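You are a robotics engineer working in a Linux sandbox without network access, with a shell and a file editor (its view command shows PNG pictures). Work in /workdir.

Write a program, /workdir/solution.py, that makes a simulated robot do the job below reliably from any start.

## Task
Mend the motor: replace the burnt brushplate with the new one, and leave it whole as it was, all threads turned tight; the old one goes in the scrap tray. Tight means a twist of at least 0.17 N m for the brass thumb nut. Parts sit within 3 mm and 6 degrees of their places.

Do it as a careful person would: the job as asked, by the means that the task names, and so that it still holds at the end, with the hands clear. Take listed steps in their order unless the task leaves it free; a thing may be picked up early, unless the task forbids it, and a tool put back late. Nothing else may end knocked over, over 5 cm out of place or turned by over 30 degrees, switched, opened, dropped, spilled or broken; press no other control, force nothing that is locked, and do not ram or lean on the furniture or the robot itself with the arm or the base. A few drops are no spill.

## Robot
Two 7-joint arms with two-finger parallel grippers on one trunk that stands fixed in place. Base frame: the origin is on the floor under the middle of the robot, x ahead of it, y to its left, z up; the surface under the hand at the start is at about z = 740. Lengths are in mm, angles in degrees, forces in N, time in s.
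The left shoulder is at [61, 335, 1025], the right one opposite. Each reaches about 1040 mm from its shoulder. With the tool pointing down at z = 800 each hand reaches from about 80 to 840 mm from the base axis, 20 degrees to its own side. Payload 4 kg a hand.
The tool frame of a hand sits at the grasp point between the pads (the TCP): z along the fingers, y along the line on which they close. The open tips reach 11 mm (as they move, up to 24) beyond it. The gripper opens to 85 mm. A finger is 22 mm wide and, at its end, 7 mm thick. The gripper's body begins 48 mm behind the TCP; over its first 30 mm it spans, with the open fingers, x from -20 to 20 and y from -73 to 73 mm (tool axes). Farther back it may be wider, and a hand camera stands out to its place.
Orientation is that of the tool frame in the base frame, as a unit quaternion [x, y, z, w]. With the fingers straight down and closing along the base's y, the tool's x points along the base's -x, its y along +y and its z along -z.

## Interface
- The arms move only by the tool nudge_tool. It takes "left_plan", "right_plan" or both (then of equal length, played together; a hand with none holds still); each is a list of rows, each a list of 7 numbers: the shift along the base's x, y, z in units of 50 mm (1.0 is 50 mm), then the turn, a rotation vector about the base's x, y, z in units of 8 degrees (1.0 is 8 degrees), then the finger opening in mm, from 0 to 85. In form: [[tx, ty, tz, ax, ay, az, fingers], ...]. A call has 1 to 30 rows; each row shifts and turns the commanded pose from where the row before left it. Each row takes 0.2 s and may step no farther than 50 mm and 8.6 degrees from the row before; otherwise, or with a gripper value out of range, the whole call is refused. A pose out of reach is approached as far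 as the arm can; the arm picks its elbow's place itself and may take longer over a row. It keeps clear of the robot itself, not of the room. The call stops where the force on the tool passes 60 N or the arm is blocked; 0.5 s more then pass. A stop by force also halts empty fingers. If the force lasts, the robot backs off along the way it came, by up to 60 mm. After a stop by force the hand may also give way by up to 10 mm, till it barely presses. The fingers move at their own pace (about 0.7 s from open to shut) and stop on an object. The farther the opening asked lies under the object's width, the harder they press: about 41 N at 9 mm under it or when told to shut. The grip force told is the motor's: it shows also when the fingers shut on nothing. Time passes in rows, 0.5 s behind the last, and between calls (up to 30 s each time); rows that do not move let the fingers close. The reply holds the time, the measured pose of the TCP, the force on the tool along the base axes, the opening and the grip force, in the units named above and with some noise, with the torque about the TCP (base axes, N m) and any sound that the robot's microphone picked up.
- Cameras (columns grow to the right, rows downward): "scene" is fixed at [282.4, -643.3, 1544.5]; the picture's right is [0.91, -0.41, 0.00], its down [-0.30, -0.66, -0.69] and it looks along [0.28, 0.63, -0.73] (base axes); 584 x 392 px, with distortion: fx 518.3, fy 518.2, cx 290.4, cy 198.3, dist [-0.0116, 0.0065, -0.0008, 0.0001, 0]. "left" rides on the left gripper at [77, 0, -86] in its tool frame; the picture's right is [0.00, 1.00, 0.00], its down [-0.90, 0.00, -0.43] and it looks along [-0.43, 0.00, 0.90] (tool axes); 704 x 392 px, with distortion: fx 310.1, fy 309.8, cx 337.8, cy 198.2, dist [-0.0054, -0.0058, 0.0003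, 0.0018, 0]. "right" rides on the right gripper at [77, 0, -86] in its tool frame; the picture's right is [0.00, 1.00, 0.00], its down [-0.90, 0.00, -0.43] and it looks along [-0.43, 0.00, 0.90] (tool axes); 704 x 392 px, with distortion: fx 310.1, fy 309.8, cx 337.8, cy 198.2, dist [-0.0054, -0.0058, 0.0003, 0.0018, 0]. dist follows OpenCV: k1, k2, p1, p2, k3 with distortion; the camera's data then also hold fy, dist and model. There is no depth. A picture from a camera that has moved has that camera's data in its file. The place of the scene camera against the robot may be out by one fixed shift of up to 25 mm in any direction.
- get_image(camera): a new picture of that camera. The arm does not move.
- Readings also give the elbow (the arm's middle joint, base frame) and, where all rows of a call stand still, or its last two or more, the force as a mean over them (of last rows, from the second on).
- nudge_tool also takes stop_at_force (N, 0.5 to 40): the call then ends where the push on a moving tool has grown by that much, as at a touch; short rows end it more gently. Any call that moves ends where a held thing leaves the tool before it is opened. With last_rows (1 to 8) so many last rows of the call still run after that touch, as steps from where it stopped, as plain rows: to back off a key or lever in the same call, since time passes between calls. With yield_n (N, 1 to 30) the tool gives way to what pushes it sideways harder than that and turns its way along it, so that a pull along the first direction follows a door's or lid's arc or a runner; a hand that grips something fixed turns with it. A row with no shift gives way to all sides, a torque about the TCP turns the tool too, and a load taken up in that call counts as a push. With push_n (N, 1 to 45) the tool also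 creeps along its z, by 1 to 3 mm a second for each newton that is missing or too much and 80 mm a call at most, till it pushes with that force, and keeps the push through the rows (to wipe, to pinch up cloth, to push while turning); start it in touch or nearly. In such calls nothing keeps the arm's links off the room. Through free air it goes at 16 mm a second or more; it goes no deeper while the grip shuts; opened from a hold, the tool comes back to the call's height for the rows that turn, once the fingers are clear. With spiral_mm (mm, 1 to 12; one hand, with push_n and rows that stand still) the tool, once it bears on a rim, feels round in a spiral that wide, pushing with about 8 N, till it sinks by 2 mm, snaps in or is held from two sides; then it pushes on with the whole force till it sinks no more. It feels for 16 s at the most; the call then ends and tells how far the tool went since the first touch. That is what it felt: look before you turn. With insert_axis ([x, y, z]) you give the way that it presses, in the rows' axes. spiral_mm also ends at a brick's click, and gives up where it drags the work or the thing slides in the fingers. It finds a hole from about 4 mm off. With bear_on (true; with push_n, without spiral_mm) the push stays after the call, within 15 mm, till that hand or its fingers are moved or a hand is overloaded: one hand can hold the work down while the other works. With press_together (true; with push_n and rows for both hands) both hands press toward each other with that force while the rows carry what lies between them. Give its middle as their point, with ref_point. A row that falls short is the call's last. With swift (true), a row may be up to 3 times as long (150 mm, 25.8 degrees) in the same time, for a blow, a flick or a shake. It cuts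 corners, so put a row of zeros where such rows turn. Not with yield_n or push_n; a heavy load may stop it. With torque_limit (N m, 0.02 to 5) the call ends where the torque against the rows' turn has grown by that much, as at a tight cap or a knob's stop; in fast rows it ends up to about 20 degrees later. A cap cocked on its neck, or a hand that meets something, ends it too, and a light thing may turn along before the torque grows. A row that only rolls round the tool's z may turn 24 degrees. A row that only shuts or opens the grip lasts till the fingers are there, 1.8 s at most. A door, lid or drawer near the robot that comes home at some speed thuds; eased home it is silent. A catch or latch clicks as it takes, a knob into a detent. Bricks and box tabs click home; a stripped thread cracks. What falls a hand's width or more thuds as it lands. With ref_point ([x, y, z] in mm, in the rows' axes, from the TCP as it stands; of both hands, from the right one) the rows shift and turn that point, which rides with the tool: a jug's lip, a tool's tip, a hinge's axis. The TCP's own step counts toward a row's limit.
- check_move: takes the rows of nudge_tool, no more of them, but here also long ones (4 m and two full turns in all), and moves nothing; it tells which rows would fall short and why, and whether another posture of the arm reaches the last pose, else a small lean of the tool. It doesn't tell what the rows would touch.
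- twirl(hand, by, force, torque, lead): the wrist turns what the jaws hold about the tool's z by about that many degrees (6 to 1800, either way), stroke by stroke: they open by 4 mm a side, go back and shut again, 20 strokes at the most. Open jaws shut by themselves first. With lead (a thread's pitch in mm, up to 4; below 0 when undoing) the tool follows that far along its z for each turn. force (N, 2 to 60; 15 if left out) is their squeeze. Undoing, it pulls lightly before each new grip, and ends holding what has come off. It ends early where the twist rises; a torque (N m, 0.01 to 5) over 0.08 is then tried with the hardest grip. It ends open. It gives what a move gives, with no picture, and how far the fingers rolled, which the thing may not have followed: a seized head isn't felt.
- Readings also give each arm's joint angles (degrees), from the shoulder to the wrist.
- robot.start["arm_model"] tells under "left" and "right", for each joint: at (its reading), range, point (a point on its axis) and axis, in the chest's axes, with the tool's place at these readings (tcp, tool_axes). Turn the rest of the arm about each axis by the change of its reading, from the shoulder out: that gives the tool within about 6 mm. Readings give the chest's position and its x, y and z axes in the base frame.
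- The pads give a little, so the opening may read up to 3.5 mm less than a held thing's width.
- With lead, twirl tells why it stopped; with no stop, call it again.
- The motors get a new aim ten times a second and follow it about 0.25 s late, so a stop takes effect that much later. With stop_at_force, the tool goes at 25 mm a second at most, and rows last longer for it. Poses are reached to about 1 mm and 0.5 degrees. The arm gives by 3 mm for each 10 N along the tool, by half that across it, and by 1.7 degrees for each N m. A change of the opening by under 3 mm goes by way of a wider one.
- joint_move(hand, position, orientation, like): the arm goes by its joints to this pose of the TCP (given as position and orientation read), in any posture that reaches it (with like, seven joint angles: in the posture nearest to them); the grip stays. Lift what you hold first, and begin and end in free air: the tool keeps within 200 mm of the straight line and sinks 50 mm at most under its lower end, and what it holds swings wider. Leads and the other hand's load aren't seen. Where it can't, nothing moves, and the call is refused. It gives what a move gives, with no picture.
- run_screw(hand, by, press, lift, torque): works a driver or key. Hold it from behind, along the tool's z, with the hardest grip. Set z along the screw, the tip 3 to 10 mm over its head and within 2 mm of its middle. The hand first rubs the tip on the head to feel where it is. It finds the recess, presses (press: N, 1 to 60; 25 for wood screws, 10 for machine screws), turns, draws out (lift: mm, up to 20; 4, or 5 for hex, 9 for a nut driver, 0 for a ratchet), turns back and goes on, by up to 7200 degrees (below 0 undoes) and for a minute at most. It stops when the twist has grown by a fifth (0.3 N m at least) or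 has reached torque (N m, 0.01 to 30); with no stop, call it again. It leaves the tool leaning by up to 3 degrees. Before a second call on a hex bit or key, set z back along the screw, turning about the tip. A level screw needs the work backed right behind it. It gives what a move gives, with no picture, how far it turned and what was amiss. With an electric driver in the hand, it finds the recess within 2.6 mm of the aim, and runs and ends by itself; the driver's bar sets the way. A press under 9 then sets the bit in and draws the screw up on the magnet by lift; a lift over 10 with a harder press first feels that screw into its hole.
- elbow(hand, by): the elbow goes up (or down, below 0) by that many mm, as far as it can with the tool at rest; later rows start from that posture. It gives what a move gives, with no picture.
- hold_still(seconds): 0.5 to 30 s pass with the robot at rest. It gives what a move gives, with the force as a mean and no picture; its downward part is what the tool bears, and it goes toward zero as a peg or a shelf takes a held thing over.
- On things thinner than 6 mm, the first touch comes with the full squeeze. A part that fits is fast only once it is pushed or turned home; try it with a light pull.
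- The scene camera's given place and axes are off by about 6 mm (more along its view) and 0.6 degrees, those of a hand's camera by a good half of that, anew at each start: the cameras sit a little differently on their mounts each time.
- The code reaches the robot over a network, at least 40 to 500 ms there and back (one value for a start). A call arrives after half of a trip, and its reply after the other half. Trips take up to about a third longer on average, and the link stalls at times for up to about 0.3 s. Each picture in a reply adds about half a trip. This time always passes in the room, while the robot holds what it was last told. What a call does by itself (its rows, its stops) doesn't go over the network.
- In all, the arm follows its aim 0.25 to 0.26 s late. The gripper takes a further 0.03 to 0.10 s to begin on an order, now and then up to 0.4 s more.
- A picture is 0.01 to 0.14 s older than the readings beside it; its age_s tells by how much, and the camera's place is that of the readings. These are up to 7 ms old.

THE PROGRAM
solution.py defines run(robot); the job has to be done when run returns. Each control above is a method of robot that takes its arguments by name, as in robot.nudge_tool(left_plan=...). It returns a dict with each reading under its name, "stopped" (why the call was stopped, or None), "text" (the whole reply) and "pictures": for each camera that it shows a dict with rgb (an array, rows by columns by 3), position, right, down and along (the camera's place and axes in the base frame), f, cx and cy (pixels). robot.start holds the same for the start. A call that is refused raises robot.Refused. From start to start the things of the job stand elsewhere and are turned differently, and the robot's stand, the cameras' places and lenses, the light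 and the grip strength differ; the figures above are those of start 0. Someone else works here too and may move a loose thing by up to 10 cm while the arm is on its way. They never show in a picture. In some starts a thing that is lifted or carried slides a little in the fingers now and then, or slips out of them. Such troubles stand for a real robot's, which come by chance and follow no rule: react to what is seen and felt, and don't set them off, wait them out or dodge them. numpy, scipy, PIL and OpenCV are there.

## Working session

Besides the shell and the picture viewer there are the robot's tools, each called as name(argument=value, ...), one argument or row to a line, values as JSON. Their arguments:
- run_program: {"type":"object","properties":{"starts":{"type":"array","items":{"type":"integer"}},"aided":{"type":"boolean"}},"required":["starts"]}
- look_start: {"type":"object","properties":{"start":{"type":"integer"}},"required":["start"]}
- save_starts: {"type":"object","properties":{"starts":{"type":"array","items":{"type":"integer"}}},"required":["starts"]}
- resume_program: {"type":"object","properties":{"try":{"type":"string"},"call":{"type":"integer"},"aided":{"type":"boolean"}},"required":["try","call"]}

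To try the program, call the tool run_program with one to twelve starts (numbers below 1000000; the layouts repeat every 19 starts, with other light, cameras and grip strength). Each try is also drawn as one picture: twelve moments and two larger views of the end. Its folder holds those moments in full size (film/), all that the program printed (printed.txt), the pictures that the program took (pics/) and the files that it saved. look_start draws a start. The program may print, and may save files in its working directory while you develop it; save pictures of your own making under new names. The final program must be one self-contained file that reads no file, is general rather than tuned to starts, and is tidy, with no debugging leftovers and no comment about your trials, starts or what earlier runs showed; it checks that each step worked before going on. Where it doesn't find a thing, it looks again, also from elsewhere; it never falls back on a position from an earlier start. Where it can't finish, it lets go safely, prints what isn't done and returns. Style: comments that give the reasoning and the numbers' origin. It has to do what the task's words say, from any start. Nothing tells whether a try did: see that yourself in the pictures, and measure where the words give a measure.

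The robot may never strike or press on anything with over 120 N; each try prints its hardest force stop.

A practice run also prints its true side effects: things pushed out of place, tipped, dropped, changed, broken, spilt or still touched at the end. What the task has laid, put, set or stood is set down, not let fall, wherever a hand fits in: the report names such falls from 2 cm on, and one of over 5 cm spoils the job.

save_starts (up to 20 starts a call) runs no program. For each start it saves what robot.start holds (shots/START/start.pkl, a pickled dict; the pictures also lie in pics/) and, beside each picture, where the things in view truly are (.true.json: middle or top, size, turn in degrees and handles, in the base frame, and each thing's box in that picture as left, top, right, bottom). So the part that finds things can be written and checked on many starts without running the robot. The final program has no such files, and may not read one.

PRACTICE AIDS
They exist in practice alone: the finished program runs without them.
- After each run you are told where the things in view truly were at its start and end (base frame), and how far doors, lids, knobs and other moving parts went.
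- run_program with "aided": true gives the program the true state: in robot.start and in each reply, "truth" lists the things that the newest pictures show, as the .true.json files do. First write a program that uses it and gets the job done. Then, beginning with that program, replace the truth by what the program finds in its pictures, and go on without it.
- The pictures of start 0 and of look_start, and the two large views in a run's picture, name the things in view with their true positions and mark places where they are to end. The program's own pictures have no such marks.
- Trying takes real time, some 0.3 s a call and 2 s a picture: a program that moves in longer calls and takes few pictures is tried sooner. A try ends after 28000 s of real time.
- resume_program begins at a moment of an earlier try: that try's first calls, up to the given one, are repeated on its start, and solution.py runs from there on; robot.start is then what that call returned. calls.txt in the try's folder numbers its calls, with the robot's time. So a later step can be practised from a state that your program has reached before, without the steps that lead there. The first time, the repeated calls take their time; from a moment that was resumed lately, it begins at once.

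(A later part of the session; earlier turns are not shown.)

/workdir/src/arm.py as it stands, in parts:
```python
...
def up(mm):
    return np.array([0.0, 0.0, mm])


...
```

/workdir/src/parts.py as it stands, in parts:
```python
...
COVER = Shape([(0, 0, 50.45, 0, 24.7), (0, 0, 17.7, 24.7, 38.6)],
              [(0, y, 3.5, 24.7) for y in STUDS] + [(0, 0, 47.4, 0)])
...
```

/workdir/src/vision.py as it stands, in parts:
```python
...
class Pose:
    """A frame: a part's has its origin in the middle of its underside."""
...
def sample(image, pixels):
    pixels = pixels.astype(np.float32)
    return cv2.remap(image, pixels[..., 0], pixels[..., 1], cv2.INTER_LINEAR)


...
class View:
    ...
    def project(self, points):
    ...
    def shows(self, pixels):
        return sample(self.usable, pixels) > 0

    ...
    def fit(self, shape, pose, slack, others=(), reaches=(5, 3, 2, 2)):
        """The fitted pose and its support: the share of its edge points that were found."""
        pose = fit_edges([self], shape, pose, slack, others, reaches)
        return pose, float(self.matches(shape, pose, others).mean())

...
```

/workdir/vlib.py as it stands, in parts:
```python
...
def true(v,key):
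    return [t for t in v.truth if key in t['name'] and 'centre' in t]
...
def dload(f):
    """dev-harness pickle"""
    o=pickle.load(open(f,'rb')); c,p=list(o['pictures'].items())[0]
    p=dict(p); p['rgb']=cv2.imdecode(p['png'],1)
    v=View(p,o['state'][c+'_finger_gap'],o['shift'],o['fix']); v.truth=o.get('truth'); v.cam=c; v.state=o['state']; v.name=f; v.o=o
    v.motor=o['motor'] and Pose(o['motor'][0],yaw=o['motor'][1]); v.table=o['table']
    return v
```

run_program(
  starts=[21,34,49,97,103,0,1,4,6,10,87,88],
  aided=true,
)

```text
start 21: the program ran to its end; ended at 1108 s after 469 calls; force stops 0; side effects: none; picture: runs/034_start21/film.png
truly, at the start (base frame, mm): new brushplate middle [591.0, 251.0, 747.0], turned 69.0 degrees; motor end cover middle [635.0, 50.0, 831.0], turned -90.0 degrees; brass thumb nut middle [635.0, 88.0, 850.0], turned -90.0 degrees; brass thumb nut middle [635.0, 12.0, 850.0], turned -90.0 degrees; scrap tray top [624.0, -188.0, 744.0], turned -89.0 degrees; scrap tray middle [624.0, -188.0, 752.0], turned -89.0 degrees; white loom lead middle [623.0, -426.0, 744.0]; red loom lead middle [670.0, -462.0, 744.0]; white loom plug middle [769.0, -360.0, 748.0], turned -90.0 degrees
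truly, at the end (base frame, mm): motor end cover middle [635.0, 50.0, 831.0], turned -90.0 degrees; brass thumb nut middle [635.0, 88.0, 850.0], turned -165.0 degrees; brass thumb nut middle [635.0, 12.0, 850.0], turned -115.0 degrees; burnt brushplate middle [627.0, -191.0, 751.0], turned -135.0 degrees; scrap tray top [624.0, -188.0, 744.0], turned -89.0 degrees
put the burnt brushplate in the scrap tray: the burnt brushplate is not seen where it should be
screw on the right nut: the right nut has slipped out of the fingers
calls 440 pictures 49 time 1054.9
AUDIT right nut turned on by 1.0
AUDIT left nut turned on by 1.0

start 34: the program ran to its end; ended at 960 s after 426 calls; force stops 0; side effects: none; picture: runs/034_start34/film.png
truly, at the start (base frame, mm): new brushplate middle [425.0, 198.0, 747.0], turned 116.0 degrees; motor end cover middle [535.0, 50.0, 831.0], turned -90.0 degrees; brass thumb nut middle [535.0, 88.0, 850.0], turned -90.0 degrees; brass thumb nut middle [535.0, 12.0, 850.0], turned -90.0 degrees; scrap tray top [683.0, -179.0, 744.0], turned -84.0 degrees; scrap tray middle [683.0, -179.0, 752.0], turned -84.0 degrees; white loom lead middle [524.0, -426.0, 744.0]
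truly, at the end (base frame, mm): new brushplate middle [535.0, 51.0, 822.0], turned -90.0 degrees; motor end cover middle [535.0, 51.0, 831.0], turned 90.0 degrees; brass thumb nut middle [535.0, 88.0, 850.0], turned -81.0 degrees; brass thumb nut middle [535.0, 12.0, 850.0], turned -83.0 degrees; burnt brushplate middle [687.0, -181.0, 751.0], turned -46.0 degrees; scrap tray top [683.0, -179.0, 744.0], turned -84.0 degrees; white loom lead middle [524.0, -426.0, 744.0]; blue loom lead middle [565.0, -504.0, 744.0]; red loom lead middle [570.0, -461.0, 744.0]; blue loom plug middle [604.0, -582.0, 748.0], turned -180.0 degrees
fit the new brushplate: right arm stopped in row 6 (right hand): the held thing left the tool
fit the cover: the cover has slipped out of the fingers
calls 397 pictures 44 time 907.9
AUDIT right nut turned on by 0.0
AUDIT left nut turned on by 2.0

start 49: the program ran to its end; ended at 1050 s after 440 calls; force stops 0; side effects: none; picture: runs/034_start49/film.png
truly, at the start (base frame, mm): new brushplate middle [509.0, 250.0, 747.0], turned 97.0 degrees; motor end cover middle [535.0, 0.0, 831.0], turned -90.0 degrees; brass thumb nut middle [535.0, 38.0, 850.0], turned -90.0 degrees; brass thumb nut middle [535.0, -38.0, 850.0], turned -90.0 degrees; scrap tray top [617.0, -192.0, 744.0], turned -83.0 degrees; scrap tray middle [617.0, -192.0, 752.0], turned -83.0 degrees
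truly, at the end (base frame, mm): motor end cover middle [535.0, 0.0, 831.0], turned -90.0 degrees; brass thumb nut middle [535.0, 38.0, 850.0], turned -116.0 degrees; brass thumb nut middle [535.0, -38.0, 850.0], turned -97.0 degrees; burnt brushplate middle [618.0, -191.0, 751.0], turned -135.0 degrees; scrap tray top [617.0, -192.0, 744.0], turned -83.0 degrees; white loom lead middle [524.0, -476.0, 744.0]; blue loom lead middle [565.0, -554.0, 744.0]; red loom lead middle [570.0, -511.0, 744.0]
fit the new brushplate: left arm stopped in row 6 (left hand): the held thing left the tool
calls 408 pictures 46 time 986.3
AUDIT right nut turned on by 1.0
AUDIT left nut turned on by 1.0

start 97: the program ran to its end; ended at 1145 s after 513 calls; force stops 0; side effects: none; picture: runs/034_start97/film.png
truly, at the start (base frame, mm): new brushplate middle [591.0, 251.0, 747.0], turned 69.0 degrees; motor end cover middle [635.0, 50.0, 831.0], turned -90.0 degrees; brass thumb nut middle [635.0, 88.0, 850.0], turned -90.0 degrees; brass thumb nut middle [635.0, 12.0, 850.0], turned -90.0 degrees; scrap tray top [624.0, -188.0, 744.0], turned -89.0 degrees; scrap tray middle [624.0, -188.0, 752.0], turned -89.0 degrees
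truly, at the end (base frame, mm): motor end cover middle [635.0, 50.0, 831.0], turned -90.0 degrees; brass thumb nut middle [635.0, 88.0, 850.0], turned 104.0 degrees; brass thumb nut middle [635.0, 12.0, 850.0], turned -112.0 degrees; burnt brushplate middle [626.0, -190.0, 751.0], turned -135.0 degrees; scrap tray top [624.0, -188.0, 744.0], turned -89.0 degrees
take off the cover: the cover has slipped out of the fingers
screw on the left nut: the left nut has slipped out of the fingers
calls 481 pictures 53 time 1085.2
AUDIT right nut turned on by 1.0
AUDIT left nut turned on by 0.0

start 103: the program ran to its end; ended at 1038 s after 455 calls; force stops 0; side effects: none; picture: runs/034_start103/film.png
truly, at the start (base frame, mm): new brushplate middle [537.0, 55.0, 747.0], turned 58.0 degrees; motor end cover middle [685.0, -50.0, 831.0], turned -90.0 degrees; brass thumb nut middle [685.0, -12.0, 850.0], turned -90.0 degrees; brass thumb nut middle [685.0, -88.0, 850.0], turned -90.0 degrees; scrap tray top [664.0, -315.0, 744.0], turned -106.0 degrees; scrap tray middle [664.0, -315.0, 752.0], turned -106.0 degrees; white loom lead middle [674.0, -526.0, 744.0]
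truly, at the end (base frame, mm): new brushplate middle [685.0, -50.0, 822.0], turned -90.0 degrees; motor end cover middle [685.0, -49.0, 831.0], turned -91.0 degrees; brass thumb nut middle [685.0, -12.0, 850.0], turned 121.0 degrees; brass thumb nut middle [685.0, -88.0, 850.0], turned -95.0 degrees; burnt brushplate middle [665.0, -317.0, 751.0], turned -60.0 degrees; scrap tray top [664.0, -315.0, 744.0], turned -106.0 degrees
screw on the left nut: right arm stopped in row 5 (right hand): the held thing left the tool
calls 426 pictures 39 time 988.9
AUDIT right nut turned on by 1.0
AUDIT left nut turned on by 0.0

start 0: the program ran to its end; ended at 943 s after 371 calls; force stops 0; side effects: none; picture: runs/034_start0/film.png
truly, at the start (base frame, mm): new brushplate middle [519.0, 130.0, 747.0], turned -38.0 degrees; motor end cover middle [635.0, -50.0, 831.0], turned -90.0 degrees; brass thumb nut middle [635.0, -12.0, 850.0], turned -90.0 degrees; brass thumb nut middle [635.0, -88.0, 850.0], turned -90.0 degrees; scrap tray top [656.0, -320.0, 744.0], turned -116.0 degrees
truly, at the end (base frame, mm): new brushplate middle [635.0, -50.0, 822.0], turned -90.0 degrees; motor end cover middle [635.0, -50.0, 831.0], turned -90.0 degrees; brass thumb nut middle [635.0, -12.0, 850.0], turned -95.0 degrees; brass thumb nut middle [635.0, -88.0, 850.0], turned -97.0 degrees; burnt brushplate middle [658.0, -324.0, 751.0], turned -60.0 degrees; scrap tray top [656.0, -320.0, 744.0], turned -116.0 degrees
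calls 342 pictures 35 time 883.1
AUDIT right nut turned on by 8.0
AUDIT left nut turned on by 4.0

start 1: the program ran to its end; ended at 879 s after 377 calls; force stops 0; side effects: none; picture: runs/034_start1/film.png
truly, at the start (base frame, mm): new brushplate middle [534.0, 190.0, 747.0], turned -143.0 degrees; motor end cover middle [585.0, 0.0, 831.0], turned -90.0 degrees; brass thumb nut middle [585.0, 38.0, 850.0], turned -90.0 degrees; brass thumb nut middle [585.0, -38.0, 850.0], turned -90.0 degrees; scrap tray top [563.0, -226.0, 744.0], turned -90.0 degrees; scrap tray middle [563.0, -226.0, 752.0], turned -90.0 degrees; white loom lead middle [574.0, -476.0, 744.0]; white loom plug middle [719.0, -410.0, 748.0], turned -90.0 degrees; red loom lead middle [620.0, -511.0, 744.0]
truly, at the end (base frame, mm): new brushplate middle [585.0, 0.0, 822.0], turned -91.0 degrees; motor end cover middle [584.0, 0.0, 831.0], turned -91.0 degrees; brass thumb nut middle [585.0, 38.0, 850.0], turned -87.0 degrees; brass thumb nut middle [585.0, -38.0, 850.0], turned -90.0 degrees; burnt brushplate middle [565.0, -229.0, 751.0], turned -46.0 degrees; scrap tray top [563.0, -226.0, 744.0], turned -90.0 degrees; white loom lead middle [574.0, -476.0, 744.0]
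calls 348 pictures 34 time 825.0
AUDIT right nut turned on by 1.0
AUDIT left nut turned on by 1.0

start 4: the program ran to its end; ended at 915 s after 419 calls; force stops 0; side effects: none; picture: runs/034_start4/film.png
truly, at the start (base frame, mm): new brushplate middle [607.0, 261.0, 747.0], turned 163.0 degrees; motor end cover middle [635.0, 100.0, 831.0], turned -90.0 degrees; brass thumb nut middle [635.0, 138.0, 850.0], turned -90.0 degrees; brass thumb nut middle [635.0, 62.0, 850.0], turned -90.0 degrees; scrap tray top [719.0, -152.0, 744.0], turned -111.0 degrees; scrap tray middle [719.0, -152.0, 752.0], turned -111.0 degrees; white loom lead middle [624.0, -376.0, 744.0]
truly, at the end (base frame, mm): motor end cover middle [635.0, 101.0, 831.0], turned -91.0 degrees; brass thumb nut middle [635.0, 138.0, 850.0], turned -100.0 degrees; brass thumb nut middle [635.0, 62.0, 850.0], turned -116.0 degrees; burnt brushplate middle [719.0, -154.0, 751.0], turned -135.0 degrees; scrap tray top [719.0, -152.0, 744.0], turned -111.0 degrees
calls 390 pictures 43 time 867.0
AUDIT right nut turned on by 1.0
AUDIT left nut turned on by 4.0

start 6: the program ran to its end; ended at 943 s after 434 calls; force stops 0; side effects: none; picture: runs/034_start6/film.png
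truly, at the start (base frame, mm): new brushplate middle [527.0, 149.0, 747.0], turned -72.0 degrees; motor end cover middle [585.0, 0.0, 831.0], turned -90.0 degrees; brass thumb nut middle [585.0, 38.0, 850.0], turned -90.0 degrees; brass thumb nut middle [585.0, -38.0, 850.0], turned -90.0 degrees; scrap tray top [551.0, -255.0, 744.0], turned -94.0 degrees; scrap tray middle [551.0, -255.0, 752.0], turned -94.0 degrees; white loom lead middle [574.0, -476.0, 744.0]; white loom plug middle [719.0, -410.0, 748.0], turned -90.0 degrees; red loom lead middle [620.0, -511.0, 744.0]; blue loom lead middle [615.0, -554.0, 744.0]
truly, at the end (base frame, mm): new brushplate middle [586.0, 0.0, 822.0], turned -90.0 degrees; motor end cover middle [586.0, 0.0, 831.0], turned -90.0 degrees; brass thumb nut middle [585.0, 38.0, 850.0], turned -84.0 degrees; brass thumb nut middle [585.0, -38.0, 850.0], turned -88.0 degrees; burnt brushplate middle [554.0, -258.0, 751.0], turned -135.0 degrees; scrap tray top [551.0, -255.0, 744.0], turned -94.0 degrees; white loom lead middle [574.0, -476.0, 744.0]
put the burnt brushplate in the scrap tray: right arm stopped in row 7 (right hand): the held thing left the tool
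calls 405 pictures 45 time 897.0
AUDIT right nut turned on by 1.0
AUDIT left nut turned on by 1.0

start 10: the program ran to its end; ended at 910 s after 407 calls; force stops 0; side effects: none; picture: runs/034_start10/film.png
truly, at the start (base frame, mm): new brushplate middle [616.0, 258.0, 747.0], turned 59.0 degrees; motor end cover middle [535.0, 100.0, 831.0], turned -90.0 degrees; brass thumb nut middle [535.0, 138.0, 850.0], turned -90.0 degrees; brass thumb nut middle [535.0, 62.0, 850.0], turned -90.0 degrees; scrap tray top [589.0, -69.0, 744.0], turned -86.0 degrees
truly, at the end (base frame, mm): motor end cover middle [535.0, 99.0, 831.0], turned -90.0 degrees; brass thumb nut middle [535.0, 138.0, 850.0], turned -168.0 degrees; brass thumb nut middle [535.0, 62.0, 850.0], turned -112.0 degrees; burnt brushplate middle [591.0, -70.0, 751.0], turned -135.0 degrees; scrap tray top [589.0, -69.0, 744.0], turned -86.0 degrees; white loom lead middle [523.0, -376.0, 744.0]; blue loom lead middle [564.0, -454.0, 744.0]; red loom lead middle [570.0, -412.0, 744.0]; blue loom plug middle [604.0, -532.0, 748.0], turned 180.0 degrees
calls 375 pictures 35 time 853.9
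AUDIT right nut turned on by 1.0
AUDIT left nut turned on by 1.0

start 87: the program ran to its end; ended at 956 s after 419 calls; force stops 0; side effects: none; picture: runs/034_start87/film.png
truly, at the start (base frame, mm): new brushplate middle [509.0, 250.0, 747.0], turned 97.0 degrees; motor end cover middle [535.0, 0.0, 831.0], turned -90.0 degrees; brass thumb nut middle [535.0, 38.0, 850.0], turned -90.0 degrees; brass thumb nut middle [535.0, -38.0, 850.0], turned -90.0 degrees; scrap tray top [617.0, -192.0, 744.0], turned -83.0 degrees; scrap tray middle [617.0, -192.0, 752.0], turned -83.0 degrees
truly, at the end (base frame, mm): motor end cover middle [535.0, 1.0, 831.0], turned -91.0 degrees; brass thumb nut middle [535.0, 38.0, 850.0], turned -118.0 degrees; brass thumb nut middle [535.0, -38.0, 850.0], turned -97.0 degrees; burnt brushplate middle [620.0, -194.0, 751.0], turned -135.0 degrees; scrap tray top [617.0, -192.0, 744.0], turned -83.0 degrees; white loom lead middle [524.0, -476.0, 744.0]; blue loom lead middle [565.0, -554.0, 744.0]; red loom lead middle [570.0, -511.0, 744.0]
calls 387 pictures 41 time 894.9
AUDIT right nut turned on by 0.0
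AUDIT left nut turned on by 0.0

start 88: the program ran to its end; ended at 860 s after 404 calls; force stops 0; side effects: none; picture: runs/034_start88/film.png
truly, at the start (base frame, mm): new brushplate middle [541.0, 184.0, 747.0], turned -58.0 degrees; motor end cover middle [585.0, -50.0, 831.0], turned -90.0 degrees; brass thumb nut middle [585.0, -12.0, 850.0], turned -90.0 degrees; brass thumb nut middle [585.0, -88.0, 850.0], turned -90.0 degrees; scrap tray top [499.0, -209.0, 744.0], turned -98.0 degrees; scrap tray middle [499.0, -209.0, 752.0], turned -98.0 degrees; white loom lead middle [574.0, -526.0, 744.0]
truly, at the end (base frame, mm): new brushplate middle [585.0, -50.0, 822.0], turned -90.0 degrees; motor end cover middle [585.0, -49.0, 831.0], turned -90.0 degrees; brass thumb nut middle [585.0, -12.0, 850.0], turned -84.0 degrees; brass thumb nut middle [585.0, -88.0, 850.0], turned -93.0 degrees; burnt brushplate middle [498.0, -211.0, 751.0], turned -45.0 degrees; scrap tray top [499.0, -209.0, 744.0], turned -98.0 degrees; white loom lead middle [574.0, -526.0, 744.0]
fit the new brushplate: right arm stopped in row 6 (right hand): the held thing left the tool
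calls 375 pictures 40 time 813.7
AUDIT right nut turned on by 1.0
AUDIT left nut turned on by 1.0
```

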